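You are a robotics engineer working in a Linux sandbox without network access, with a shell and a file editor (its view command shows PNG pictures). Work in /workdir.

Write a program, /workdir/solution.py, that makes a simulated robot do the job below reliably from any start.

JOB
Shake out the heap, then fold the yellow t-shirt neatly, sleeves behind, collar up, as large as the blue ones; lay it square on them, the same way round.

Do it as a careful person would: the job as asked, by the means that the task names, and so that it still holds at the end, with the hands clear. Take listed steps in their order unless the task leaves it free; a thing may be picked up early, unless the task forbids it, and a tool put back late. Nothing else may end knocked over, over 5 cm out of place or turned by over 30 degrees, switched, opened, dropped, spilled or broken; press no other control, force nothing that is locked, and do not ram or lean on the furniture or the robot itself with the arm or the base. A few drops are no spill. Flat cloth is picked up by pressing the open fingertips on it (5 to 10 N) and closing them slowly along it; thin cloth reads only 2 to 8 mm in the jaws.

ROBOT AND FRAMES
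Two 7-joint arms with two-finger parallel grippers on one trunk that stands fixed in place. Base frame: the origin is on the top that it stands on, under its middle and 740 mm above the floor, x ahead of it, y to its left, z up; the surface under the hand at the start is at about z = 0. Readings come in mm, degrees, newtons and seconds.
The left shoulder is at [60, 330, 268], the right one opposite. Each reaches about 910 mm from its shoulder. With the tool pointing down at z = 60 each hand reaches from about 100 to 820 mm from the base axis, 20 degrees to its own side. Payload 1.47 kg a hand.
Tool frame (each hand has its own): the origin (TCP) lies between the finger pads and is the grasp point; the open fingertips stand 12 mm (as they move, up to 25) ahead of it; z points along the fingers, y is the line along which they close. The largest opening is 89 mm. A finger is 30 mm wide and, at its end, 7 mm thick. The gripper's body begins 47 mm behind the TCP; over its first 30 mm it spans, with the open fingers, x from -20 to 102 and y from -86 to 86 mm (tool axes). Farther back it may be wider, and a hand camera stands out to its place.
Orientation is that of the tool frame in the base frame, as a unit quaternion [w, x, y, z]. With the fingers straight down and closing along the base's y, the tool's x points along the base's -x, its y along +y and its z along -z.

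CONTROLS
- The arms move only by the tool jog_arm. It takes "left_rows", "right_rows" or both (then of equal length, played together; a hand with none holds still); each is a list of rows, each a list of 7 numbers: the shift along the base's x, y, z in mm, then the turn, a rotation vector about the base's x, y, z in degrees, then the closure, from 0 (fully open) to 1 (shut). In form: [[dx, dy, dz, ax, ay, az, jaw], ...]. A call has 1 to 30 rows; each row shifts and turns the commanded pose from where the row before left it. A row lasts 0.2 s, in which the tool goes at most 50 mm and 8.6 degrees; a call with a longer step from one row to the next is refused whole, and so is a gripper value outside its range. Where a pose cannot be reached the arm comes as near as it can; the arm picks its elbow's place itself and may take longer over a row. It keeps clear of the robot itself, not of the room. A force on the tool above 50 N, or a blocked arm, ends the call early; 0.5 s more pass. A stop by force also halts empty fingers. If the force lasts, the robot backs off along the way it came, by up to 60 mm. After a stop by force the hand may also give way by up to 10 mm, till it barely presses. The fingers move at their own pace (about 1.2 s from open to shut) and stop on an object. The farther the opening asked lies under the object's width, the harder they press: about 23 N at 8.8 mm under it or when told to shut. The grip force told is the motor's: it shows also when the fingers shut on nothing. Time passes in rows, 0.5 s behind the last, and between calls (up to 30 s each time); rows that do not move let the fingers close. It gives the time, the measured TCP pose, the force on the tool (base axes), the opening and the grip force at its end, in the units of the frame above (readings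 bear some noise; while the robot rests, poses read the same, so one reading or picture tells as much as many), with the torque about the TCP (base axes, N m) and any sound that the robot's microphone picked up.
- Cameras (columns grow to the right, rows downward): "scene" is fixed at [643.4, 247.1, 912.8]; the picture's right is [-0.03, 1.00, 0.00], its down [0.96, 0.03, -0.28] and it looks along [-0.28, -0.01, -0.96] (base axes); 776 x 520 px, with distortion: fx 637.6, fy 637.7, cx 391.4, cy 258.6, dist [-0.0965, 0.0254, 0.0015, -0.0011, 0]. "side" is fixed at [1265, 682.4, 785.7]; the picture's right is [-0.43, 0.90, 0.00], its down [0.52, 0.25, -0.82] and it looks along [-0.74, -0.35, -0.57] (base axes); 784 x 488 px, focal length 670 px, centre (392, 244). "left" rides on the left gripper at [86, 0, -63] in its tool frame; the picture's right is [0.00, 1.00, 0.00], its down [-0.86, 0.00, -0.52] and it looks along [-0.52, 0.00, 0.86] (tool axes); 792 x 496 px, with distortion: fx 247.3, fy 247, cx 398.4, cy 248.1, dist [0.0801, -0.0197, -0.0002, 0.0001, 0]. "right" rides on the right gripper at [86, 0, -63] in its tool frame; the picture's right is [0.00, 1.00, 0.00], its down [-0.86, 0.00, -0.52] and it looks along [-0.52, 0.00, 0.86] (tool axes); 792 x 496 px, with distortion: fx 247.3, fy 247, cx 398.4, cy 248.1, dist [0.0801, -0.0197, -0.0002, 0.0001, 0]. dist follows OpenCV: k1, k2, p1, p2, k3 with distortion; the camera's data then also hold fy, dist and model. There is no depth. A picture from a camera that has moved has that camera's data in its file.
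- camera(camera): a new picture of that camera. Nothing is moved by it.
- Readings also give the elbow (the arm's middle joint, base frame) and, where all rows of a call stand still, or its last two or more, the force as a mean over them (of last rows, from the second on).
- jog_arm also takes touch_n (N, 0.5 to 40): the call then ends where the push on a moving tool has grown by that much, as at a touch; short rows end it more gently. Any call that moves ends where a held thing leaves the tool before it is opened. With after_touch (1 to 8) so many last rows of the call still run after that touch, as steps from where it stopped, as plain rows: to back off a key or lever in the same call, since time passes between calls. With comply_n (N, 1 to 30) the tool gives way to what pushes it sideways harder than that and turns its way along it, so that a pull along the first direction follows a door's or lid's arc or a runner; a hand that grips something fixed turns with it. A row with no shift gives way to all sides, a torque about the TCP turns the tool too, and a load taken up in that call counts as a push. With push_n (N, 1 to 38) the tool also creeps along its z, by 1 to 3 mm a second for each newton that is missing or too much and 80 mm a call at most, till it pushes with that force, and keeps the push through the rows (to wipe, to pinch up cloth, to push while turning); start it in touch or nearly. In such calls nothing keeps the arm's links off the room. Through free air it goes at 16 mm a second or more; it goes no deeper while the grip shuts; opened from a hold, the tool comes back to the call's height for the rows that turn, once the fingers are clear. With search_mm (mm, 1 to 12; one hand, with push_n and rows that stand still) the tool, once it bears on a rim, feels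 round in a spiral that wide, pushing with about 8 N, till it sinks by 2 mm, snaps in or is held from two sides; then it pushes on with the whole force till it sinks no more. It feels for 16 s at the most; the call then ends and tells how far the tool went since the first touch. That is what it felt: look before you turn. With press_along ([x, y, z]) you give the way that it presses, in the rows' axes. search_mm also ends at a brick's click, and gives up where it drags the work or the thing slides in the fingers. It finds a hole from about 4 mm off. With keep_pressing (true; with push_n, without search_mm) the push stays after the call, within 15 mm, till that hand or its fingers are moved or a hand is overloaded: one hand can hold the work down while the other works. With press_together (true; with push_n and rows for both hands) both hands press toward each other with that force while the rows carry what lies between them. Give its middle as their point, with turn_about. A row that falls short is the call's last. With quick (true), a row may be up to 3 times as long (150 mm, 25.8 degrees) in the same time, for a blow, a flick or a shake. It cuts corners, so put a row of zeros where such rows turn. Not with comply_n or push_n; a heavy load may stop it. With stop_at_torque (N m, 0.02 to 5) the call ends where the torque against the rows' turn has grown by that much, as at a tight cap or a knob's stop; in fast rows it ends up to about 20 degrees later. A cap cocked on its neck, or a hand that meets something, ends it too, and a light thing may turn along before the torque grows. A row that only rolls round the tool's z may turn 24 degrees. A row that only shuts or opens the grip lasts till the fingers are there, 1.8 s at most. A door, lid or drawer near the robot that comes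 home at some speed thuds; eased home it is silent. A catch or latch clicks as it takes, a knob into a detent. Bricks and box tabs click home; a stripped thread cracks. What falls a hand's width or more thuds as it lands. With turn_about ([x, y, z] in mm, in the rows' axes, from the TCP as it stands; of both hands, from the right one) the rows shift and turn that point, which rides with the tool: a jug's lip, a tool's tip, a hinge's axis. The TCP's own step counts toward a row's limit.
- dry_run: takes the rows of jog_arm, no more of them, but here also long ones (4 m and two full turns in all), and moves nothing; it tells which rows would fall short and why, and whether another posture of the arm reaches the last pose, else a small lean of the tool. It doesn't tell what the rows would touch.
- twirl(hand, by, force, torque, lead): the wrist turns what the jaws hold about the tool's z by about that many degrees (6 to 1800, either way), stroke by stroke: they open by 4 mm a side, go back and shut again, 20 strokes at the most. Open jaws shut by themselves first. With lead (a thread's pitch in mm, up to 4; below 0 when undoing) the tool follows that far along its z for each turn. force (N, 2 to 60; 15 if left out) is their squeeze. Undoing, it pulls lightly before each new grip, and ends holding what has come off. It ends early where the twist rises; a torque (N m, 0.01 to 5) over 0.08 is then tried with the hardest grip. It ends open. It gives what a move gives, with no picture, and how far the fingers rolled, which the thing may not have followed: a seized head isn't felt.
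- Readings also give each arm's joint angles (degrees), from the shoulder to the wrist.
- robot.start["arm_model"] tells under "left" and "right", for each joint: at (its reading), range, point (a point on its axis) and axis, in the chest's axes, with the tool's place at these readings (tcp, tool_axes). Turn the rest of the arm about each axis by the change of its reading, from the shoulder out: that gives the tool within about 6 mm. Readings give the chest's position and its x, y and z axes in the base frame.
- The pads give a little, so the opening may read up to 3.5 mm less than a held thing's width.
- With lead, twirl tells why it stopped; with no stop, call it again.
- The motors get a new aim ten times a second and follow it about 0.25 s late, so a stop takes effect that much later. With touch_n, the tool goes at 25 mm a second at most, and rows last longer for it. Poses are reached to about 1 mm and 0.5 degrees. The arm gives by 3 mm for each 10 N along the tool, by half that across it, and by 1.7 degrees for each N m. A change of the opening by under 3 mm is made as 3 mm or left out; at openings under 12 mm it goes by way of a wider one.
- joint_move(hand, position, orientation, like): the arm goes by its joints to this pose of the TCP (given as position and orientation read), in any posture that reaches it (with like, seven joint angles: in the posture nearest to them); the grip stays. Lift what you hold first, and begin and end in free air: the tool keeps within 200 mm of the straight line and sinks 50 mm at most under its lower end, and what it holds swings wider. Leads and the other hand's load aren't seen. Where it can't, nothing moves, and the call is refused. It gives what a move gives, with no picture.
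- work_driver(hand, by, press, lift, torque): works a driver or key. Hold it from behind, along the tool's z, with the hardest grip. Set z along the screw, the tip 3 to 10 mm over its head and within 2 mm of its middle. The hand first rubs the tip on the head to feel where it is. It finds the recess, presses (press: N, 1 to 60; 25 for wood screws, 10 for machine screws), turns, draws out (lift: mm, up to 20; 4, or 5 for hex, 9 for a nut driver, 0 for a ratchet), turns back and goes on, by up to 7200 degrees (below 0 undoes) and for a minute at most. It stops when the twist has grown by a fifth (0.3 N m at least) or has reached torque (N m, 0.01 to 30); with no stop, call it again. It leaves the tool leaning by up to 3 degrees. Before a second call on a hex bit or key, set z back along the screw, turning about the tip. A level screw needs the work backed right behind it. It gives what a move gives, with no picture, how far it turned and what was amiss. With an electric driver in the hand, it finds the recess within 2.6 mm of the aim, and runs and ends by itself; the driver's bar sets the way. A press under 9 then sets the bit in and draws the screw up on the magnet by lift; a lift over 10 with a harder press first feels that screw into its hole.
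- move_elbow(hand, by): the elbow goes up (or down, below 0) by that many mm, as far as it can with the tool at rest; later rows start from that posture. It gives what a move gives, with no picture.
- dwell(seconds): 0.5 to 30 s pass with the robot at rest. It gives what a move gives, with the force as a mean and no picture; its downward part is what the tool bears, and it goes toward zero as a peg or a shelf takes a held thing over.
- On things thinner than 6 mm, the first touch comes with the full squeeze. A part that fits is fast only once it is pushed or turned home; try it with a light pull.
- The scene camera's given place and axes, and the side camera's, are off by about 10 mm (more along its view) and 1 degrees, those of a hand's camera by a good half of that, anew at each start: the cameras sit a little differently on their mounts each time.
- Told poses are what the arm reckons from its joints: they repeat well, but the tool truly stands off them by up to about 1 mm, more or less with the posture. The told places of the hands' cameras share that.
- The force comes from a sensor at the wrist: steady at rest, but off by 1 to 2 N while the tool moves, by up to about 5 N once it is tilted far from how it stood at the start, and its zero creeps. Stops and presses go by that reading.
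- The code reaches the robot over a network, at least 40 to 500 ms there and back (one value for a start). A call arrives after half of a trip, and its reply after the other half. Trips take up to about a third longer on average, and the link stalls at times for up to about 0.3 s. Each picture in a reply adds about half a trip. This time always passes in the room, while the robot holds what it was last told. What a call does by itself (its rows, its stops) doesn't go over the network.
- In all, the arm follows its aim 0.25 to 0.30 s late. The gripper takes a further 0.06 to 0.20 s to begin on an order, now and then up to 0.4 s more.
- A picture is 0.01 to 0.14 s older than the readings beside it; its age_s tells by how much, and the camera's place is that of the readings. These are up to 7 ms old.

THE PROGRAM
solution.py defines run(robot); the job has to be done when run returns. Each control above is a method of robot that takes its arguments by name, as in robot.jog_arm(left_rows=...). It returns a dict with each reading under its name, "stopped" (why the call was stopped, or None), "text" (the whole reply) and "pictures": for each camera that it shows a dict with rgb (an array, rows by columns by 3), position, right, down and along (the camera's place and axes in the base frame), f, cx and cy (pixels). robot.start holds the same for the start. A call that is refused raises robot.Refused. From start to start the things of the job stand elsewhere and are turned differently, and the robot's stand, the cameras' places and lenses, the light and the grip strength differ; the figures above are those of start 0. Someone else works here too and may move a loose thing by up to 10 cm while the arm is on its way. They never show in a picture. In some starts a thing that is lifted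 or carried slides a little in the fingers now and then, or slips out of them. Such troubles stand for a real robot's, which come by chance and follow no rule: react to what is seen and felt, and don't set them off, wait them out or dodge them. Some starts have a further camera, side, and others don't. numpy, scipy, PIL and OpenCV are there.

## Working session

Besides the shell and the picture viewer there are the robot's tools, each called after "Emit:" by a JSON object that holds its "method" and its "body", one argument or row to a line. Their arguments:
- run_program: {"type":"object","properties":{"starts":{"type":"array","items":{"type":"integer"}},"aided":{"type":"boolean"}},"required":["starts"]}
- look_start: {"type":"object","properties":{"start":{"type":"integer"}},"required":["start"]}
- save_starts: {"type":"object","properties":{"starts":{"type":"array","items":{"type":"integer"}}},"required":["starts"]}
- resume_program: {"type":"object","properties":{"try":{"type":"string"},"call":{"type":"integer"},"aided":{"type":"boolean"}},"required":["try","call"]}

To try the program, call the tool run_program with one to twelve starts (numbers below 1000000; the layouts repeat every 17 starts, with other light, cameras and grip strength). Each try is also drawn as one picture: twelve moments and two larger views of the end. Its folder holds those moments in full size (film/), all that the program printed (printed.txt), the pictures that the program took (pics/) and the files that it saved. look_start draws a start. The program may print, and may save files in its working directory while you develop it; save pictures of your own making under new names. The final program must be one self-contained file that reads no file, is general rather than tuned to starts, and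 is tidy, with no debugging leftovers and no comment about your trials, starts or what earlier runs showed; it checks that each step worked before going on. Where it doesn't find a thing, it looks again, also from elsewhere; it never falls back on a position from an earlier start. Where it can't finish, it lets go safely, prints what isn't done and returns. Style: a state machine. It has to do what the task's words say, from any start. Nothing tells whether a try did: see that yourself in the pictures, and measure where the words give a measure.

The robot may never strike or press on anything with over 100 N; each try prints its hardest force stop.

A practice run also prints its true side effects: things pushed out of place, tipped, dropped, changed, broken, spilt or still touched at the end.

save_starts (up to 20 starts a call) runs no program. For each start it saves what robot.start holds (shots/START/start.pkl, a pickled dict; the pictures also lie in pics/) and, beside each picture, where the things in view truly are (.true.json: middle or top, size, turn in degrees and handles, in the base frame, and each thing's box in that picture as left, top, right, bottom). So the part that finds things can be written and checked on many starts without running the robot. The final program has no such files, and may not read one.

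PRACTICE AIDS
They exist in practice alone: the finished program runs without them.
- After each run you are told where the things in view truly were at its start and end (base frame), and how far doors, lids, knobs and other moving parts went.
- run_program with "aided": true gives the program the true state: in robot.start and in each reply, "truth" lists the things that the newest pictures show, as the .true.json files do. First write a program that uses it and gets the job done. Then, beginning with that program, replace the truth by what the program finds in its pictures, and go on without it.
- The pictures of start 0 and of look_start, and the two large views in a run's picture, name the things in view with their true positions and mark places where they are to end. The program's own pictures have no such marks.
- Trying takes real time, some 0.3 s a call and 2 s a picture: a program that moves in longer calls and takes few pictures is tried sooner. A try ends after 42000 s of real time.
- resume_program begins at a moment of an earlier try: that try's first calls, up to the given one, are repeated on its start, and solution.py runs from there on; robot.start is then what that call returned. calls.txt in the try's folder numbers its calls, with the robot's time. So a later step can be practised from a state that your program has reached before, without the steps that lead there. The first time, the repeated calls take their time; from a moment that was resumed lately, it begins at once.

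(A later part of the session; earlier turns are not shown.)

```bash
cd /workdir && cat > src/h_holds.py <<'EOF'


# ---------------------------------------------------------------- choosing how to take up the crumpled shirt

ANYWHERE = 0.1          # the worth of a hold at any part that is no corner
HEAP_DEPTH = 17.0       # how far inside the edge of crumpled cloth the middle of the jaws is set


def landmarks(outline):
    """For each point of the rim, how likely a hem corner, a sleeve tip and a shoulder lies just inside it.
    A small network that was taught on simulated crumpled shirts passes what each point sees along the rim."""
    weights = iter(np.sinh(np.frombuffer(base64.b85decode("".join(WEIGHTS.split())), np.int8) / 24) / 20)

    def take(rows, columns=40):
        return np.fromiter(weights, float, rows * columns).reshape(rows, columns)

    def layer(values, columns=40):
        return values @ take(values.shape[1], columns) + take(1, columns)

    state = np.maximum(layer(outline.features()), 0)
    for stride in (1, 3, 9, 20, 2, 6):
        taps = [np.roll(state, -stride * step, 0) for step in range(-2, 3)] + [state.mean(0)]
        state = state + np.maximum(layer(sum(tap * gain for tap, gain in zip(taps, take(6)))), 0)
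    return dict(zip("HSA", 1 / (1 + np.exp(-layer(state, 3).T))))


class Choice:
    """Grips to take the shirt up by, the hold that they are hoped to give, and how sure that is.
    The span between the hands is that of the hold, unless the cloth between the grips lies straight."""

    def __init__(self, hold, grips, sureness, worth, straight=False):
        self.hold, self.grips, self.sureness, self.worth, self.straight = hold, grips, sureness, worth, straight
        self.span = norm(grips[0].held - grips[1].held) if straight else hold.span


class Shaker:
    """Plans the handlings that bring the shirt from a heap to lying flat with its back up."""

    def __init__(self, handler):
        self.handler, self.room = handler, handler.room
        self.used = []          # the holds so far, and the area that the shirt covered before each
        self.missed = []        # where the jaws have found no cloth since then

    def freshness(self, hold, spread):
        """A hold counts for less each time that it has lately failed to spread the shirt."""
        areas = [area for _, area in self.used[1:]] + [spread.area]
        vain = sum(last is hold and after < 1.1 * before for (last, before), after in list(zip(self.used, areas))[-4:])
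        return 1 if spread.flat else (0.7 if spread.open else 0.55) ** vain

    def usable(self, middles):
        step = self.room.pile.outside(middles)
        usable = (self.handler.free(middles, 500) > 25) & ((step > 25) | (step < -25))
        for place in self.missed:
            usable &= norm((middles - place)[..., :2]) > 20
        return usable & (np.minimum(*(reach.cost(middles) for reach in self.handler.reach.values())) < 25)

    def choices(self, outline, spread):
        middles, peaks = outline.rim + HEAP_DEPTH * outline.inward, []
        usable = self.usable(middles) & (outline.inside(middles + HEAP_DEPTH * outline.inward) > 3)
        for part, chances in landmarks(outline).items():
            chances = (chances + norm(outline.rim - outline.centre) / 1e4) * usable * self.handler.rng.uniform(0.9, 1, len(chances))
            for _ in range(3):
                best = chances.argmax()
                if chances[best]:
                    edge = outline.rim[best] + (self.room.ground(middles[best]) + 6) * UP
                    peaks.append((part, min(chances[best], 1), Grip(edge, -outline.inward[best], HEAP_DEPTH, 30)))
                chances = chances * (norm(middles - middles[best]) > 70)
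        found = [Choice(ONE_HAND, [grip], chance, ANYWHERE + (ONE_HAND.worth - ANYWHERE) * chance) for _, chance, grip in peaks]
        for (part, a, first), (partner, b, second) in itertools.combinations(peaks, 2):
            hold = HOLDS["".join(sorted(part + partner))]
            if 170 < norm(first.middle - second.middle) < hold.span + 60:
                found.append(Choice(hold, [first, second], a * b, hold.worth * a * b + 1.8 * ANYWHERE * (a + b - 2 * a * b)))
        return found + (self.hem_choice(outline, spread.frame) if spread.open else [])

    def hem_choice(self, outline, frame):
        """The choice, if there is one, of the hem corners of a shirt that lies open."""
        ways = {side: heading(frame.angle + 180 + DIAGONAL * side) for side in (1, -1)}
        tips = [outline.tip(frame.at((side * HEM[0], 0)), way) for side, way in ways.items()]
        grips = [Grip(tip + (self.room.ground(tip) + 3) * UP, way, 12) for tip, way in zip(tips, ways.values())]
        if not self.usable(np.array([grip.middle for grip in grips])).all():
            return []
        return [Choice(HOLDS["HH"], grips, 1, 1.2, norm(tips[0] - tips[1]) > 2 * HEM[0] - 18)]

    def plan(self, outline, spread, spots):
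        """The choice, laying and course that promise to get the shirt flat soonest."""
        handler, plans = self.handler, []
        ways = [(0.4 * cost - 3 * HANDLING * choice.worth * self.freshness(choice.hold, spread), choice, grips)
                for choice in self.choices(outline, spread) for cost, grips in handler.hands_for(choice.grips)]
        ways.sort(key=lambda way: way[0])
        for first in range(0, min(len(ways), 24), 6):
            for cost, choice, grips in ways[first:first + 6]:
                liking = spots.liking(choice.hold, choice.sureness, spread.open, spread.keeping_side(grips))
                plans += [(cost + 0.4 * lay + rank, choice, grips, laying)
                          for rank, (lay, laying) in enumerate(spots.layings(grips, choice.hold, liking))]
            plans.sort(key=lambda plan: plan[0])
            best = None
            for cost, choice, grips, laying in plans[:12]:
                if best and cost > best[0]:
                    break
                course = handler.plan(grips, functools.partial(laying.keys, handler.bases, grips, choice.span))
                if course and (not best or cost + max(course.strain - 3, 0) < best[0]):
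                    best = cost + max(course.strain - 3, 0), choice, laying, course
            if best:
                return best[1:]
            del plans[:12]
        raise NoWay("the arms cannot take the shirt up")
EOF
cat > src/i_job.py <<'EOF'


# ---------------------------------------------------------------- the job

MOST_HANDLINGS, MOST_STEPS = 40, 150
ON_PILE = 16.0          # how far an edge of the folded shirt may end from the pile's
ALL_LAYERS = 2.2        # the least that the jaws read on both layers of an edge


class State(Enum):
    FIND_PILE = "finding the pile of blue shirts"
    INSPECT = "seeing how the yellow shirt lies"
    SHAKE_OUT = "shaking the shirt out"
    FOLD_SIDE = "folding a side in"
    CHECK_SIDES = "checking the folded sides"
    FOLD_HALF = "folding the shirt in half"
    CHECK_PACKET = "checking the folded shirt"
    CARRY = "bringing the folded shirt onto the pile"
    DONE = "done"


# Where the job goes on after a trouble; a state that is not named here is tried again.
AFTER_TROUBLE = {State.SHAKE_OUT: State.INSPECT, State.FOLD_SIDE: State.CHECK_SIDES,
                 State.FOLD_HALF: State.CHECK_SIDES, State.CARRY: State.CHECK_PACKET}


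class Job:
    """The state machine. Each state's method gives the next state; each handling is followed by a look."""

    def __init__(self, robot):
        self.body = Body(robot)
        views = [View(picture) for camera, picture in robot.start["pictures"].items() if camera != "side"]
        self.room = find_room(views, [arm.base for arm in self.body.arms.values()])
        self.handler = Handler(self.body, self.room)
        self.eyes, self.shaker = Eyes(self.handler), Shaker(self.handler)
        self.handlings, self.just_missed = 0, False
        self.size = self.planned_for = self.folder = self.carrier = self.spots = None
        self.expected = self.outline = self.views = self.spread = None      # where the shirt should be; what was seen
        self.frame = self.folds = self.side = self.refolds = None
        self.packet, self.moves = None, 0

    def run(self):
        state = State.FIND_PILE
        try:
            for _ in range(MOST_STEPS):
                print(state.value)
                if state is State.DONE:
                    return
                state = self.step(state)
            raise Unfinished("too many steps have failed")
        except Unfinished as reason:
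            self.let_go_safely()
            print(f"Not done: the yellow shirt does not lie folded on the pile. Stopped while {state.value}: {reason}.")

    def step(self, state):
        try:
            return getattr(self, state.name.lower())()
        except NoWay as trouble:
            return State.INSPECT if state is State.SHAKE_OUT else self.start_over(trouble)
        except (Trouble, self.body.robot.Refused, ValueError, IndexError) as trouble:
            self.report(trouble)
            self.let_go_safely()
            return AFTER_TROUBLE.get(state, state)

    # ---- what the states share

    def report(self, trouble):
        print(f"  {trouble}")

    def let_go_safely(self):
        for _ in range(3):
            with contextlib.suppress(Trouble, self.body.robot.Refused):
                return self.handler.let_go_anywhere()

    def start_over(self, reason):
        self.report(reason)
        if self.folds is not None:
            self.spread, self.folds = Spread(self.outline, 0), None
        return State.SHAKE_OUT

    def plan_ahead(self):
        """Work out the spots for folding, anew if the pile has moved."""
        if self.planned_for is None or norm(self.planned_for.corners() - self.room.pile.corners()).max() > 25:
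            self.planned_for = self.room.pile
            self.spots = Spots(self.handler, self.folder, self.carrier)

    def see(self, height, views=None):
        self.outline, self.views = self.eyes.shirt(self.expected, height, views)
        self.expected = self.outline.points

    def take(self, course, height, keys, least=ALL_LAYERS):
        """Go to the course's grips, correct so many of its keys by a look from there, and pinch the cloth."""
        if self.handlings >= MOST_HANDLINGS:
            raise Unfinished(f"the shirt has been handled {MOST_HANDLINGS} times")
        self.handler.approach(course)
        for hand, grip in course.grips.items():
            course.places[hand][:keys] += self.eyes.aim(hand, grip, self.outline, height)
        self.handlings += 1
        self.handler.pinch(course)
        held = self.handler.holding() if self.just_missed else self.handler.holding(least)
        empty = [grip.middle for hand, grip in course.grips.items() if hand not in held]
        self.just_missed, self.shaker.missed = bool(empty), self.shaker.missed + empty if empty else []
        if empty:
            raise Trouble("the jaws have not caught the cloth")

    def lay_down(self, course, speed, homeward=False):
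        self.handler.carry(course, range(2, course.count - 2), speed, homeward)
        self.handler.let_go(course)

    # ---- the states

    def find_pile(self):
        self.expected = self.eyes.search(yellowness, 5000, "the yellow shirt")
        self.eyes.find_pile()
        self.size = self.room.pile.size + ROUNDING
        self.folder, self.carrier = Folder(self.handler, self.size), Carrier(self.handler, self.size)
        return State.INSPECT

    def inspect(self):
        self.folds = None
        self.see(4)
        self.spread = spread = Spread(self.outline, 1 + 0.04 * len(self.shaker.used))
        if spread.open:
            spread.face = self.eyes.face(spread.frame)
        ready = self.shaker.used and spread.flat and spread.face > 0
        if ready or (self.shaker.used and self.room.pile.outside(self.outline.rim).min() < 110):
            self.eyes.follow_pile()
        self.plan_ahead()
        if not ready:
            return State.SHAKE_OUT
        self.spots.rehearse(spread.frame)
        self.frame, self.folds, self.refolds, self.moves = spread.frame, {}, 0, 0
        return self.next_fold()

    def shake_out(self):
        choice, laying, course = self.shaker.plan(self.outline, self.spread, self.spots)
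        self.take(course, 4, 2 * self.spread.open, 1.0)
        self.shaker.used.append((choice.hold, self.spread.area))
        self.expected = laying.footprint()
        self.handler.carry(course, [1.18, 2, 3, 4], [130, 300, 420, 420])
        if not self.handler.go_on(course, 4):
            raise Trouble("the arms cannot lay the shirt out from the postures they took")
        stages = {6: 300, 7: 300, 8: 300, 9: 300}.items()
        if not choice.straight:
            if len(course.hands) == 2:
                self.handler.stretch(course, 5)
            stages = [(5, 240), *[(5.45, 600), (5, 600)] * 2, *stages]
        self.handler.carry(course, *zip(*stages))
        self.handler.let_go(course)
        return State.INSPECT

    def next_fold(self):
        """Choose the next fold from the outline: a side that sticks out, else the one in half."""
        for side in [*self.folds, *(side for side in (1, -1) if side not in self.folds)]:
            outs = side_profile(self.outline, self.frame, side)[1]
            line = self.folds.get(side, self.size[0] - self.folds.get(-side, self.size[0] / 2))
            edge = min(np.percentile(outs, 45), line + 20)
            if side in self.folds and np.sort(outs[3:-3])[2] < line - 32:
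                return self.start_over("a side is folded in too far")
            if (outs < edge + 16).all():
                self.folds[side] = edge
                continue
            self.refolds += side in self.folds
            if self.refolds > 5:
                return self.start_over("a side does not stay folded")
            self.side, self.folds[side] = side, line
            return State.FOLD_SIDE
        right, left = self.folds[1], self.folds[-1]
        if abs(right + left - self.size[0]) > 20 or abs(right - left) > 46:
            return self.start_over("the sides are not folded evenly to the pile's width")
        return State.FOLD_HALF

    def fold_side(self):
        course = self.folder.side(self.outline, self.frame, self.side, self.folds[self.side], len(self.folds) == 2)[0]
        self.take(course, 5, course.count)
        self.expected = self.frame.at(pattern(self.folds))
        self.lay_down(course, 200)
        return State.CHECK_SIDES

    def check_sides(self):
        self.see(6)
        moved = Frame(self.outline.centre - 0.52 * LENGTH * self.frame.up, self.frame.angle)
        points = pattern(self.folds)
        points = points[(points[:, 0] * self.side < 70) & (np.abs(points[:, 0]) < HEM[0] + 5)]
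        self.frame = frame = fit_pattern(self.outline, points, [self.frame, moved])
        ends = frame.at([(out, up) for out in (-54, 0, 54) for up in (0, NAPE[1] + abs(out) / 5)])
        if np.abs(self.outline.inside(ends)).max() > 30:
            return State.INSPECT
        return self.next_fold()

    def fold_half(self):
        course, self.packet = self.folder.half(self.outline, self.frame)
        self.take(course, 8, course.count)
        self.expected = ring(self.packet.origin, 190)
        self.lay_down(course, 240)
        return State.CHECK_PACKET

    def check_packet(self):
        views = self.eyes.follow_pile()
        self.see(PACKET_HEIGHT, views if norm(self.packet.origin - self.room.pile.origin) < 90 else None)
        self.packet = self.outline.box().facing(self.packet.angle)
        height = self.room.ground(self.packet.origin) + PACKET_HEIGHT
        flaws = packet_flaws(self.outline, self.views, self.packet, self.size, height)
        if max(flaws.values()) > 1 + 0.01 * self.handlings:
            self.plan_ahead()
            return self.start_over(f"the folded shirt is not neat: {max(flaws, key=flaws.get)}")
        if self.carrier.misfit(self.packet) < ON_PILE + 1.5 * min(self.moves, 5):
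            return State.DONE
        return State.CARRY if self.moves < 7 else self.start_over("the folded shirt does not come to lie on the pile")

    def carry(self):
        move = self.carrier.plan(self.outline, self.packet)
        self.take(move.course, PACKET_HEIGHT, 3)
        self.moves += 1
        self.lay_down(move.course, 260 if move.lifted else 150, homeward=move.lifted)
        self.packet, self.expected = move.goal, ring(move.goal.origin, 190)
        return State.CHECK_PACKET


def run(robot):
    Job(robot).run()
EOF
cat dev/ed.py
python - <<'EOF'
import sys; sys.path.insert(0,'/workdir/dev')
from ed import edit
edit('src/g_eyes.py',
('''    def aim(self, hand, point, outline, height):
        """How far the cloth lies off its outline round a point, as the hand sees it from just above."""
        chart = Chart(point, 85, [self.handler.view(hand)], self.room, height, step=1.5)
        near = (chart.source >= 0) & (np.abs(outline.inside(chart.cells)) < 32)
        cells, signs = chart.cells[near][::2], np.sign(chart.merged(yellowness)[near][::2])
        weights = np.exp(-(norm((cells - point)[:, :2]) / 60) ** 2)
''','''    def aim(self, hand, grip, outline, height):
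        """How far the cloth lies off its outline round a grip, as the hand sees it from just above.
        Where the outline does not fit, as on a high heap, the cloth must at least end near the fingers."""
        chart = Chart(grip.middle, 85, [self.handler.view(hand)], self.room, height, step=1.5)
        yellow = np.sign(chart.merged(yellowness, 0))
        near = (chart.source >= 0) & (np.abs(outline.inside(chart.cells)) < 32)
        cells, signs = chart.cells[near][::2], yellow[near][::2]
        weights = np.exp(-(norm((cells - grip.middle)[:, :2]) / 60) ** 2)
'''),
('''        if wrong[best] > 0.16:
            raise Trouble("the shirt has been moved")
        return shifts[best]
''','''        if wrong[best] < 0.16:
            return shifts[best]
        across = chart.at(yellow, grip.held + np.outer(np.arange(0, 90, 6), grip.outward))
        if across[0] < 0 or across.min() > 0:
            raise Trouble("the shirt does not lie as it was seen")
        return 0 * UP

    def face(self, frame):
        """Look at the open shirt's neck: 1 where its back is up, -1 where the front neckline shows."""
        views = self.handler.survey(ring(frame.at((0, LENGTH - 40)), 90))
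        return -1 if find_collar(views[:2], frame, (0, LENGTH), 5)[0] > COLLAR_CONTRAST else 1
'''),
('''    def __init__(self, outline, views, slack):
        self.frame, self.open, self.flat, self.face = None, False, False, 0
''','''    def __init__(self, outline, slack):
        self.area, self.frame, self.open, self.flat, self.face = outline.area, None, False, False, 0
'''),
('''        if self.open:
            self.contrast = find_collar(views, frame, (0, LENGTH), 5)[0]
            self.face = -1 if self.contrast > COLLAR_CONTRAST else 1
''','''
    def keeping_side(self, grips):
        """At which side the left hand must end for the back to come up, if these grips are at the hem; 0 if not known."""
        if not self.face or len(grips) < 2:
            return 0
        return self.face * np.sign((grips["left"].held - grips["right"].held) @ self.frame.side)
'''))
edit('src/f_plans.py',
('''class Carrier:
''','''Move = collections.namedtuple("Move", "cost course goal lifted")     # the cost is that of all that remains


class Carrier:
'''),
('''        """The next move toward the pile: the cost of all that remains, its course and where it leaves the shirt."""
''','''        """The next move toward the pile."""
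'''),
('any(cost < later + 6 for cost, _, _ in moves)','any(move.cost < later + 6 for move in moves)'),
('moves += [(course.cost / 2 + later, course, goal) for','moves += [Move(course.cost / 2 + later, course, goal, True) for'),
('return min(moves, key=lambda move: move[0])','return min(moves, key=lambda move: move.cost)'),
('''                    moves.append((course.cost / 4 + min((askew * packet.size[1] / 6) ** 2, HANDLING) + len(grips) - 4, course, goal))
''','''                    cost = course.cost / 4 + min((askew * packet.size[1] / 6) ** 2, HANDLING) + len(grips) - 4
                    moves.append(Move(cost, course, goal, False))
'''),
('''    def path(self, hand, span):
''','''    def footprint(self):
        """Points on which the cloth should come to lie."""
        hold = self.hold
        return self.spot.at(ring(0 * UP, 0.6)[:, :2] * (hold.width + 100 * (hold.span > 0), hold.hang) + (0, hold.hang / 2))

    def path(self, hand, span):
'''),
('''        self.handler, room, size = handler, handler.room, carrier.size
''','''        self.handler, self.folder, self.carrier, room, size = handler, folder, carrier, handler.room, carrier.size
'''),
('''        self.hem_holding = self.holding(HOLDS["HH"])

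    def best(self, side=None):
        """The best laying by the hem for folding, or the best with the left hand ending at this side; with its cost."""
        return self.layings(dict.fromkeys(HANDS), HOLDS["HH"], lambda end: self.folding + 100 * (-end == side))[0]

    def weigh(self, frame, cost, reach=60.0):
        """Count the spots round this one as harder by so much from now on."""
        apart = norm(self.frames.origin - frame.origin) ** 2 + (4 * wrap(self.frames.angle - frame.angle)) ** 2
        self.folding = self.folding + cost * np.exp(-apart / reach ** 2)

    def holding(self, hold):
        """How hard it is to take the cloth next, after this hold: with the left hand at the first grip, and at the second."""
        places = self.frames.at(hold.next_grips) + 8 * UP
        return np.minimum([self.handler.pair_cost(places[:, [k]], places[:, [1 - k]]) for k in (0, 1)], 40)
''','''        self.folding -= self.folding.min()
        self.holding = {hold: self.holding_after(hold) for hold in (*HOLDS.values(), ONE_HAND)}
        proven = np.zeros(len(self.folding))
        for _ in range(12):
            spot = min(self.last_lays().values(), key=lambda option: option[0])[1].spot
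            if proven[self.nearness(spot).argmax()] > 0.5:
                break
            with contextlib.suppress(NoWay):
                self.rehearse(spot)
                proven += self.nearness(spot)

    def holding_after(self, hold):
        """How hard it is to take the cloth next, after this hold: with the left hand at the first grip, and at the second."""
        places = self.frames.at(hold.next_grips) + 8 * UP
        return np.minimum([self.handler.pair_cost(places[:, [k]], places[:, [1 - k]]) for k in (0, 1)], 40)

    def nearness(self, frame, reach=60.0):
        apart = norm(self.frames.origin - frame.origin) ** 2 + (4 * wrap(self.frames.angle - frame.angle)) ** 2
        return np.exp(-apart / reach ** 2)

    def rehearse(self, frame):
        """Plan the folds and the way to the pile in full for a shirt that lies flat in this frame.
        The spots round it count as easier or harder from then on."""
        folds, courses, line = {}, [], self.carrier.size[0] / 2
        try:
            if self.handler.free(frame.at(pattern({1: 125, -1: 125}))).min() < -5:
                raise NoWay("the shirt does not lie on the bare table")
            for side in (1, -1):
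                courses += self.folder.side(drawn(frame.at(pattern(folds))), frame, side, line, bool(folds))
                folds[side] = line
            course, packet = self.folder.half(drawn(frame.at(pattern(folds))), frame)
            courses.append(course)
            while self.carrier.misfit(packet) > 10:
                if len(courses) > 8:
                    raise NoWay("the way to the pile is too long from there")
                move = self.carrier.plan(drawn(packet.corners()), packet)
                courses, packet = courses + [move.course], move.goal
        except NoWay:
            self.folding = self.folding + 25 * self.nearness(frame, 80)
            raise
        extra = sum(max(course.strain - 3, 0) + 4 for course in courses) - 26
        self.folding = self.folding + extra * self.nearness(frame)

    def last_lays(self):
        """For each side at which the left hand may end: the cost of the best laying for folding, and that laying."""
        return {side: self.layings(dict.fromkeys(HANDS), HOLDS["HH"], {side: self.folding})[0] for side in (1, -1)}

    def liking(self, hold, sureness, lies_open, keeping_side):
        """How much is left to do after a laying from this hold, at each spot, by the side at which the left hand ends."""
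        last, holding = self.last_lays(), self.holding[hold]
        least, best = min(last.values(), key=lambda option: option[0])
        if hold is not HOLDS["HH"]:
            astray = norm(self.frames.at((0, 240)) - best.spot.at((0, 240)))
            return dict.fromkeys((1, -1), 0.7 * holding.min(0) + 0.1 * holding.max(0) + astray / 50)
        # One more laying brings the back up if the hands take the hem the right way round, two more do in any case.
        after = {face: HANDLING + np.minimum.reduce([holding[0] + last[face][0] - least, holding[1] + last[-face][0] - least,
                                                     holding.min(0) + HANDLING]) for face in (1, -1)}
        flat = 0.7 if lies_open else 0.25
        after[1] = flat * np.minimum(self.folding - least, after[1]) + (1 - flat) * after[1]
        return {side: sureness * ((after[side * keeping_side] if keeping_side else (after[1] + after[-1]) / 2) - HANDLING / 2)
                + (1 - sureness) * holding.min(0) for side in (1, -1)}
'''),
('''        for side in (1, -1)[:len(hands)]:
            base = cramped + liking(side)
''','''        for side in list(liking)[:len(hands)]:
            base = cramped + liking[side]
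'''))
edit('src/a_geom.py',('import contextlib\n','import collections\nimport contextlib\n'))
EOF
cat > /tmp/t4.py <<'EOF'
import sys; sys.path.insert(0,'/workdir/dev')
from spots import *
ims=[]
R=Spots.rehearse
def reh(s,f):
    t=time.time(); b=s.folding[s.nearness(f).argmax()]
    try: R(s,f); r='ok'
    except NoWay as e: r=str(e); raise
    finally: print('   rehearse',f.origin[:2].round(),f.angle,'%.1f -> %.1f'%(b,s.folding[s.nearness(f).argmax()]),r,'%.0fs'%(time.time()-t),flush=True)
Spots.rehearse=reh
for i in map(int,sys.argv[1:]):
    h=handler(i); F=Folder(h,SIZE); C=Carrier(h,SIZE); t=time.time(); print('==',i); S=Spots(h,F,C); print('  spots %.0fs'%(time.time()-t),len(S.folding)); im,px=canvas(h)
    t=time.time(); L=S.last_lays(); print('  last_lays %.1fs'%(time.time()-t))
    for side,col in((1,(0,0,255)),(-1,(0,140,0))):
        c,l=L[side]; f=l.spot; print('  side',side,'cost %.1f'%c,f.origin[:2].round(),f.angle,l.lift); cv2.polylines(im,[px(f.at(pattern()))],True,col,1)
    y=[t for t in Kin(i).truth if 'yellow' in t['name']]
    if y: cv2.circle(im,px(np.array(y[0]['centre'])),20,(0,200,230),2)
    cv2.putText(im,str(i),(5,20),0,.7,(0,0,0),2); ims.append(im)
sheet(ims)
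EOF
export OPENBLAS_NUM_THREADS=1; timeout 560 python /tmp/t4.py 0 2 13 14 9 16
```

```text
def edit(f,*pairs):
    s=open('/workdir/'+f).read()
    for a,b in pairs:
        assert s.count(a)==1,(f,a,s.count(a)); s=s.replace(a,b)
    open('/workdir/'+f,'w').write(s)
== 0
   rehearse [348. 489.] 324.0 0.3 -> -5.7 ok 2s
  spots 4s 14314
  last_lays 0.2s
  side 1 cost 33.7 [709. 214.] 132.0 0.87
  side -1 cost -3.6 [348. 489.] 324.0 1
== 2
   rehearse [599.   2.] 216.0 2.3 -> -3.7 ok 14s
  spots 16s 14787
  last_lays 0.2s
  side 1 cost -1.1 [599.   2.] 216.0 1
  side -1 cost 19.9 [302. 172.] 276.0 1
== 13
   rehearse [555.  46.] 216.0 0.0 -> -6.0 ok 18s
  spots 19s 14509
  last_lays 0.2s
  side 1 cost -0.5 [555.  46.] 216.0 1
  side -1 cost 17.3 [301. 173.] 276.0 1
== 14
   rehearse [ 209. -301.] 48.0 9.5 -> 34.5 the shirt does not lie on the bare table 0s
   rehearse [209. -46.] 336.0 7.5 -> 32.5 the shirt does not lie on the bare table 0s
   rehearse [ 166. -173.] 0.0 9.3 -> 34.3 the shirt does not lie on the bare table 0s
   rehearse [ 124. -258.] 36.0 22.3 -> 15.3 ok 6s
  spots 8s 13641
  last_lays 0.2s
  side 1 cost 41.9 [251. 166.] 288.0 0.87
  side -1 cost 26.8 [ 124. -258.] 36.0 1
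== 9
   rehearse [610. -80.] 204.0 1.0 -> -3.6 ok 41s
  spots 43s 14815
  last_lays 0.3s
  side 1 cost -0.5 [610. -80.] 204.0 1
  side -1 cost 12.9 [228.   5.] 324.0 0.87
== 16
   rehearse [555.  46.] 216.0 0.0 -> -3.9 ok 63s
  spots 65s 13846
  last_lays 0.3s
  side 1 cost 1.5 [555.  46.] 216.0 1
  side -1 cost 14.4 [258. 173.] 288.0 0.87
```

View /tmp/m.jpg

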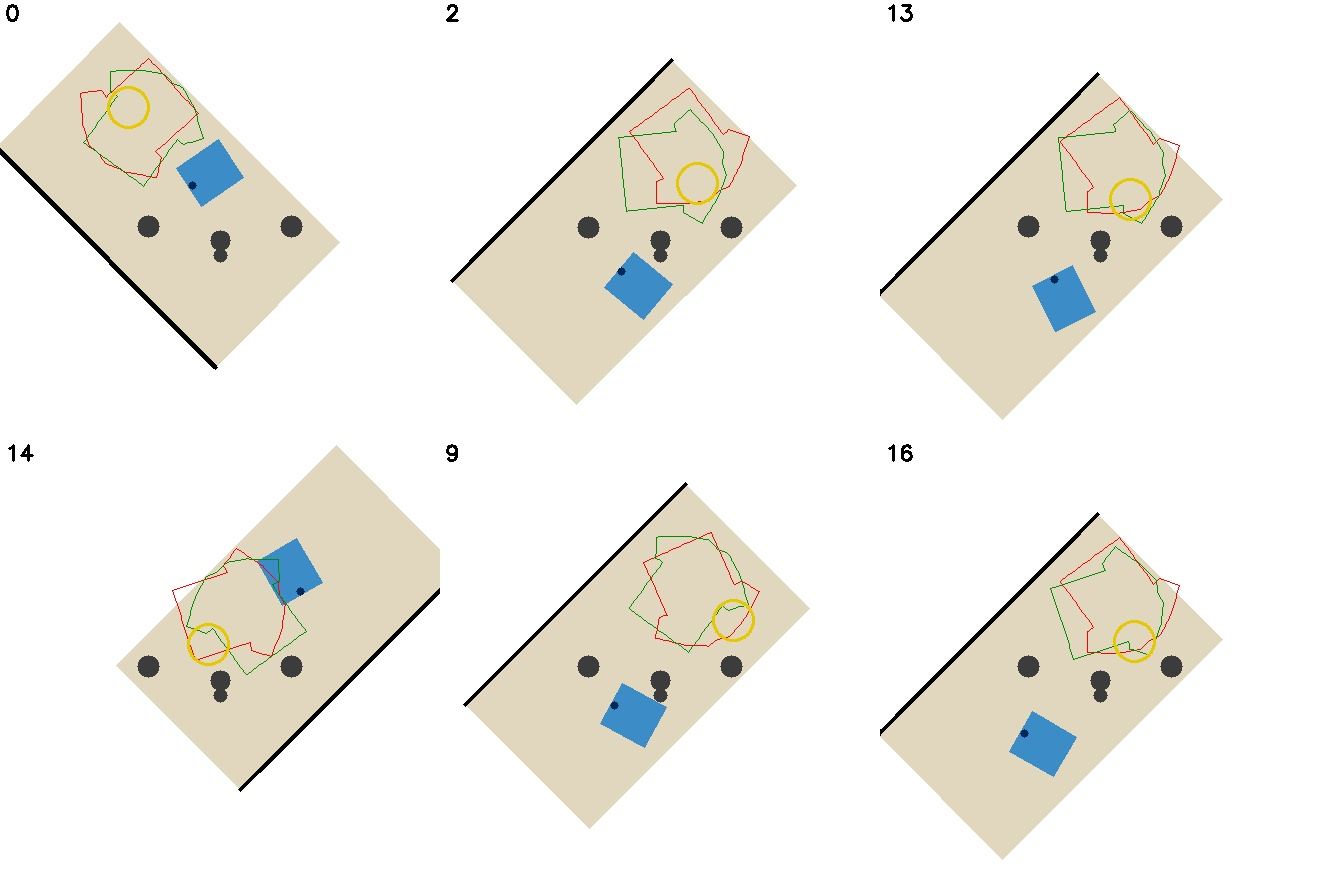

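```bash
cd /workdir && python - <<'EOF'
import sys; sys.path.insert(0,'/workdir/dev')
from ed import edit
edit('src/f_plans.py',
('''        roomy = cramped.max(1) < 40
''','''        roomy = (cramped.max(1) < 40) & (handler.free(frames.at(TRUNK[::3])).min(1) > 0)
'''),
('self.handler.free(frame.at(pattern({1: 125, -1: 125}))).min() < -5','self.handler.free(frame.at(TRUNK)).min() < -12'),
('''class Spots:
''','''TRUNK = pattern({1: 115, -1: 115})      # the part of the shirt that stays where it is when the sides are folded in


class Spots:
'''))
EOF
cat > dev/hooks.py <<'EOF'
"""the program with logging and chart pictures"""
import sys; sys.path.insert(0,'/workdir/dev')
import lib,traceback
from lib import *
from aid import Logged,chart_picture
QUIET=False; import os; lib.MOST_HANDLINGS=int(os.environ.get("MOST",40))
R1=lambda v:np.round(np.asarray(v,float)).astype(int).tolist()
def timed(cls,name,show):
    f=getattr(cls,name)
    def g(s,*a,**k):
        t=time.process_time()
        try: r=f(s,*a,**k)
        except Trouble as e: print('  %s FAILED %s %.0fs'%(name.upper(),e,time.process_time()-t),flush=True); raise
        text=show(s,r,*a,**k)
        if text: print('  %s %s %.0fs'%(name.upper(),text,time.process_time()-t),flush=True)
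        return r
    setattr(cls,name,g)
def brief(c): return 'strain %.1f cost %.0f '%(c.strain,c.cost)+' '.join('%s%s>%s lean %d'%(h[0],R1(c.poses(1)[h][0]),R1(c.poses(c.count-3)[h][0]),np.degrees(np.arccos(-c.poses(1)[h][1][2,2]))) for h in c.hands)
timed(Spots,'rehearse',lambda s,r,f:'%s %d folding %.1f'%(R1(f.origin[:2]),f.angle%360,s.folding[s.nearness(f).argmax()]))
timed(Eyes,'aim',lambda s,r,h,*a:'%s %s'%(h,r[:2]))
timed(Handler,'pinch',lambda s,r,c:' '.join('%s w%.1f z%.0f'%(h[0],s.body.width(h),s.body.pose(h)[0][2]) for h in c.hands))
timed(Handler,'stretch',lambda s,r,c,k:'span %.0f'%norm(s.body.pose('left')[0]-s.body.pose('right')[0]))
timed(Handler,'go_on',lambda s,r,c,k:'key %d strain %.1f'%(k,c.strain) if c.strain>5 else '')
class Watch(Job):
    def __init__(s,robot):
        super().__init__(robot); s.k=0; s.robot=robot; s.t0=time.time(); print('room',bearing(s.room.axes[0]).round(),round(s.room.end),round(s.room.wall))
    def report(s,trouble):
        print('  TROUBLE',repr(trouble),flush=True)
        if isinstance(trouble,(ValueError,IndexError)): traceback.print_exc(file=sys.stdout)
    def save(s,tag,lines=(),marks=(),half=330,height=4,centre=None):
        c=Chart(s.outline.centre if centre is None else centre,half,s.views,s.room,height,step=half/220); im=chart_picture(c,s.outline,marks); n=len(im)-1
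        px=lambda p:(n-c.index(p)[...,::-1]).round().astype('i4')
        for l in lines:
            if len(l)==4: cv2.polylines(im,[px(l)],True,(255,255,0),1)
            else:
                for p in px(l): cv2.circle(im,tuple(map(int,p)),1,(255,255,0),-1)
        s.k+=1; cv2.putText(im,f'{s.k} {tag}',(4,16),0,.55,(255,255,255),2); cv2.imwrite(f'c{s.k:02d}.jpg',im)
        pickle.dump((tag,s.outline.grid.origin,s.outline.grid.step,np.packbits(s.outline.mask),s.outline.mask.shape,getattr(s.robot,'yellow',None),getattr(s.robot,'n',0)),open('seen.pkl','ab'))
    def cross(s):
        t=getattr(s.robot,'yellow',None)
        if not t or 'own_corners' not in t: return 0
        H1,H2,S1,S2=np.array(t['own_corners']); return np.cross(H1-H2,np.array(t['neck'])-H2)[2]/1000
    def truth(s):
        t=getattr(s.robot,'yellow',None)
        return 'TRUE open %s top %s cross %.0f'%(t.get('lies_open'),t.get('top_z'),s.cross()) if t else ''
    def find_pile(s):
        r=super().find_pile(); p=s.room.pile; print('  PILE',p.origin,round(p.angle,1),p.size,getattr(s.robot,'blue','')); return r
    def plan_ahead(s):
        p=s.spread
        if s.folds is None: print('  SEE %d area %.0f open %d flat %d face %d'%(s.k+1,s.outline.area,p.open,p.flat,p.face),np.array(getattr(p,'flaws',[])),p.frame and (R1(p.frame.origin[:2]),round(p.frame.angle%360)),s.truth(),'clock %.0f'%(time.time()-s.t0),flush=True)
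        super().plan_ahead()
    def shake_out(s):
        plan=s.shaker.plan
        def spy(*a):
            t=time.process_time(); r=choice,laying,c=plan(*a); name=([k for k,v in HOLDS.items() if v is choice.hold]+['one'])[0]
            print('  HOLD',name,'sure %.2f'%choice.sureness,'straight'*choice.straight,'spot',R1(laying.spot.origin[:2]),round(laying.spot.angle),'side',laying.side,'keep',s.spread.keeping_side(c.grips),'lift',laying.lift,brief(c),'%.0fs'%(time.process_time()-t),flush=True)
            s.save(name+' face%d'%s.spread.face,[s.spread.frame.at(pattern())] if s.spread.frame else [],[(h[0],g.middle) for h,g in c.grips.items()]); return r
        s.shaker.plan=spy
        try: return super().shake_out()
        finally: s.shaker.plan=plan
    def take(s,course,height,keys,*a):
        if height!=4: print('  TAKE',course.count,'keys',brief(course),flush=True)
        super().take(course,height,keys,*a)
    def next_fold(s):
        before=dict(s.folds); r=super().next_fold(); print('  FOLDS',{k:round(v) for k,v in (s.folds or before).items()},r.name,R1(s.frame.origin[:2]),'%.1f'%(s.frame.angle%360),s.truth())
        for side in before: print('    profile',side,*side_profile(s.outline,s.frame,side)[1][::3].astype(int))
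        s.save(r.name,[s.frame.at(pattern(before))],height=6); return r
    def check_packet(s):
        r=super().check_packet(); p=s.room.pile; b=s.packet
        print('  PACKET at',p.local(b.origin),'turn %.1f'%wrap(b.angle-p.angle),'size',b.size,'want',s.size,'misfit %.0f'%s.carrier.misfit(b),{k:round(float(v),2) for k,v in packet_flaws(s.outline,s.views,b,s.size,s.room.ground(b.origin)+PACKET_HEIGHT).items()},'own',b.origin[:2],round(b.angle%360,1),'pile',p.origin[:2],round(p.angle,1),'clock %.0f'%(time.time()-s.t0),flush=True)
        t=getattr(s.robot,'yellow',None)
        if t: print('    TRUE',{k:t.get(k) for k in('centre','size','yaw','top_z','neck','corners')},getattr(s.robot,'blue',''))
        s.save(r.name,[b.corners(),p.corners()],half=220,height=PACKET_HEIGHT); return r
def run(robot):
    try: Watch(robot if QUIET else Logged(robot)).run()
    except Exception: traceback.print_exc(file=sys.stdout)
EOF
python - <<'EOF'
import sys; sys.path.insert(0,'/workdir/dev')
from ed import edit
edit('dev/aid.py',("""            if 'yellow' in t['name']: s.yellow=t
""","""            if 'yellow' in t['name']: s.yellow=t
        blue=[t for t in r.get('truth') or [] if 'blue' in t['name']]
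        if blue: t=max(blue,key=lambda t:t['centre'][2]); s.blue='BLUE %s %s'%(t['centre'],t['yaw']+90)
"""),("s.yellow=None;","s.yellow=None; s.blue='';"))
EOF
export OPENBLAS_NUM_THREADS=1; timeout 570 python dev/mock.py 0 2>&1 | cut -c1-260
```

```text
=== MOCK 0
room 46.0 1021 423
finding the pile of blue shirts
   MOCK clearance -12 jm {'left': (-12, 13, -12, [313.0, 442.0, 337.0]), 'right': (158, 4, 158, [390.0, 29.0, 308.0])}
  PILE [312.3  43.1   0. ] 124.0 [217.2 241.2] 
seeing how the yellow shirt lies
  SEE 1 area 36848 open 0 flat 0 face 0 [] None  clock 7
  REHEARSE [336, 525] 324 folding -6.0 4s
shaking the shirt out
  HOLD one sure 0.19  spot [314, 546] 312 side 1 keep 0 lift 1 strain 2.3 cost 18 l[719, 511, 9]>[324, 535, 10] lean 11 3s
  AIM left [ 0. -3.] 0s
  PINCH l w3.5 z5 0s
seeing how the yellow shirt lies
  SEE 2 area 79640 open 0 flat 0 face 0 [] None  clock 23
shaking the shirt out
  HOLD HH sure 0.63  spot [274, 418] 348 side -1 keep 0 lift 1 strain 2.3 cost 18 l[308, 530, 9]>[322, 569, 12] lean 10 r[329, 255, 8]>[256, 261, 10] lean 7 4s
  AIM left [6. 0.] 1s
  AIM right [3. 3.] 1s
  PINCH l w3.5 z8 r w3.5 z3 0s
  STRETCH span 347 0s
seeing how the yellow shirt lies
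   MOCK clearance 10 jm {'left': (26, 14, 26, [479.0, 627.0, 259.0]), 'right': (91, 4, 91, [231.0, 247.0, 116.0])}
  SEE 3 area 152320 open 1 flat 0 face 1 [ 1.7 -0.6  0.7  1.   1. ] ([363, 183], 66)  clock 36
shaking the shirt out
Traceback (most recent call last):
  File "/workdir/dev/hooks.py", line 75, in run
    try: Watch(robot if QUIET else Logged(robot)).run()
         ~~~~~~~~~~~~~~~~~~~~~~~~~~~~~~~~~~~~~~~~~~~~^^
  File "/tmp/all_src.py", line 2165, in run
    state = self.step(state)
  File "/tmp/all_src.py", line 2173, in step
    return getattr(self, state.name.lower())()
           ~~~~~~~~~~~~~~~~~~~~~~~~~~~~~~~~~^^
  File "/workdir/dev/hooks.py", line 59, in shake_out
    try: return super().shake_out()
                ~~~~~~~~~~~~~~~~~^^
  File "/tmp/all_src.py", line 2252, in shake_out
    choice, laying, course = self.shaker.plan(self.outline, self.spread, self.spots)
                             ~~~~~~~~~~~~~~~~^^^^^^^^^^^^^^^^^^^^^^^^^^^^^^^^^^^^^^^
  File "/workdir/dev/hooks.py", line 56, in spy
    print('  HOLD',name,'sure %.2f'%choice.sureness,'straight'*choice.straight,'spot',R1(laying.spot.origin[:2]),round(laying.spot.angle),'side',laying.side,'keep',s.spread.keeping_side(c.grips),'lift',laying.lift,brief(c),'%.0fs'%(time.process_time()-t),flush
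                                                    ~~~~~~~~~~^~~~~~~~~~~~~~~~
TypeError: can't multiply sequence by non-int of type 'numpy.bool'
=== END 0 extent [ 61.5 -32.6] [557.8 450.8] sim 112 s, real 48 s
```

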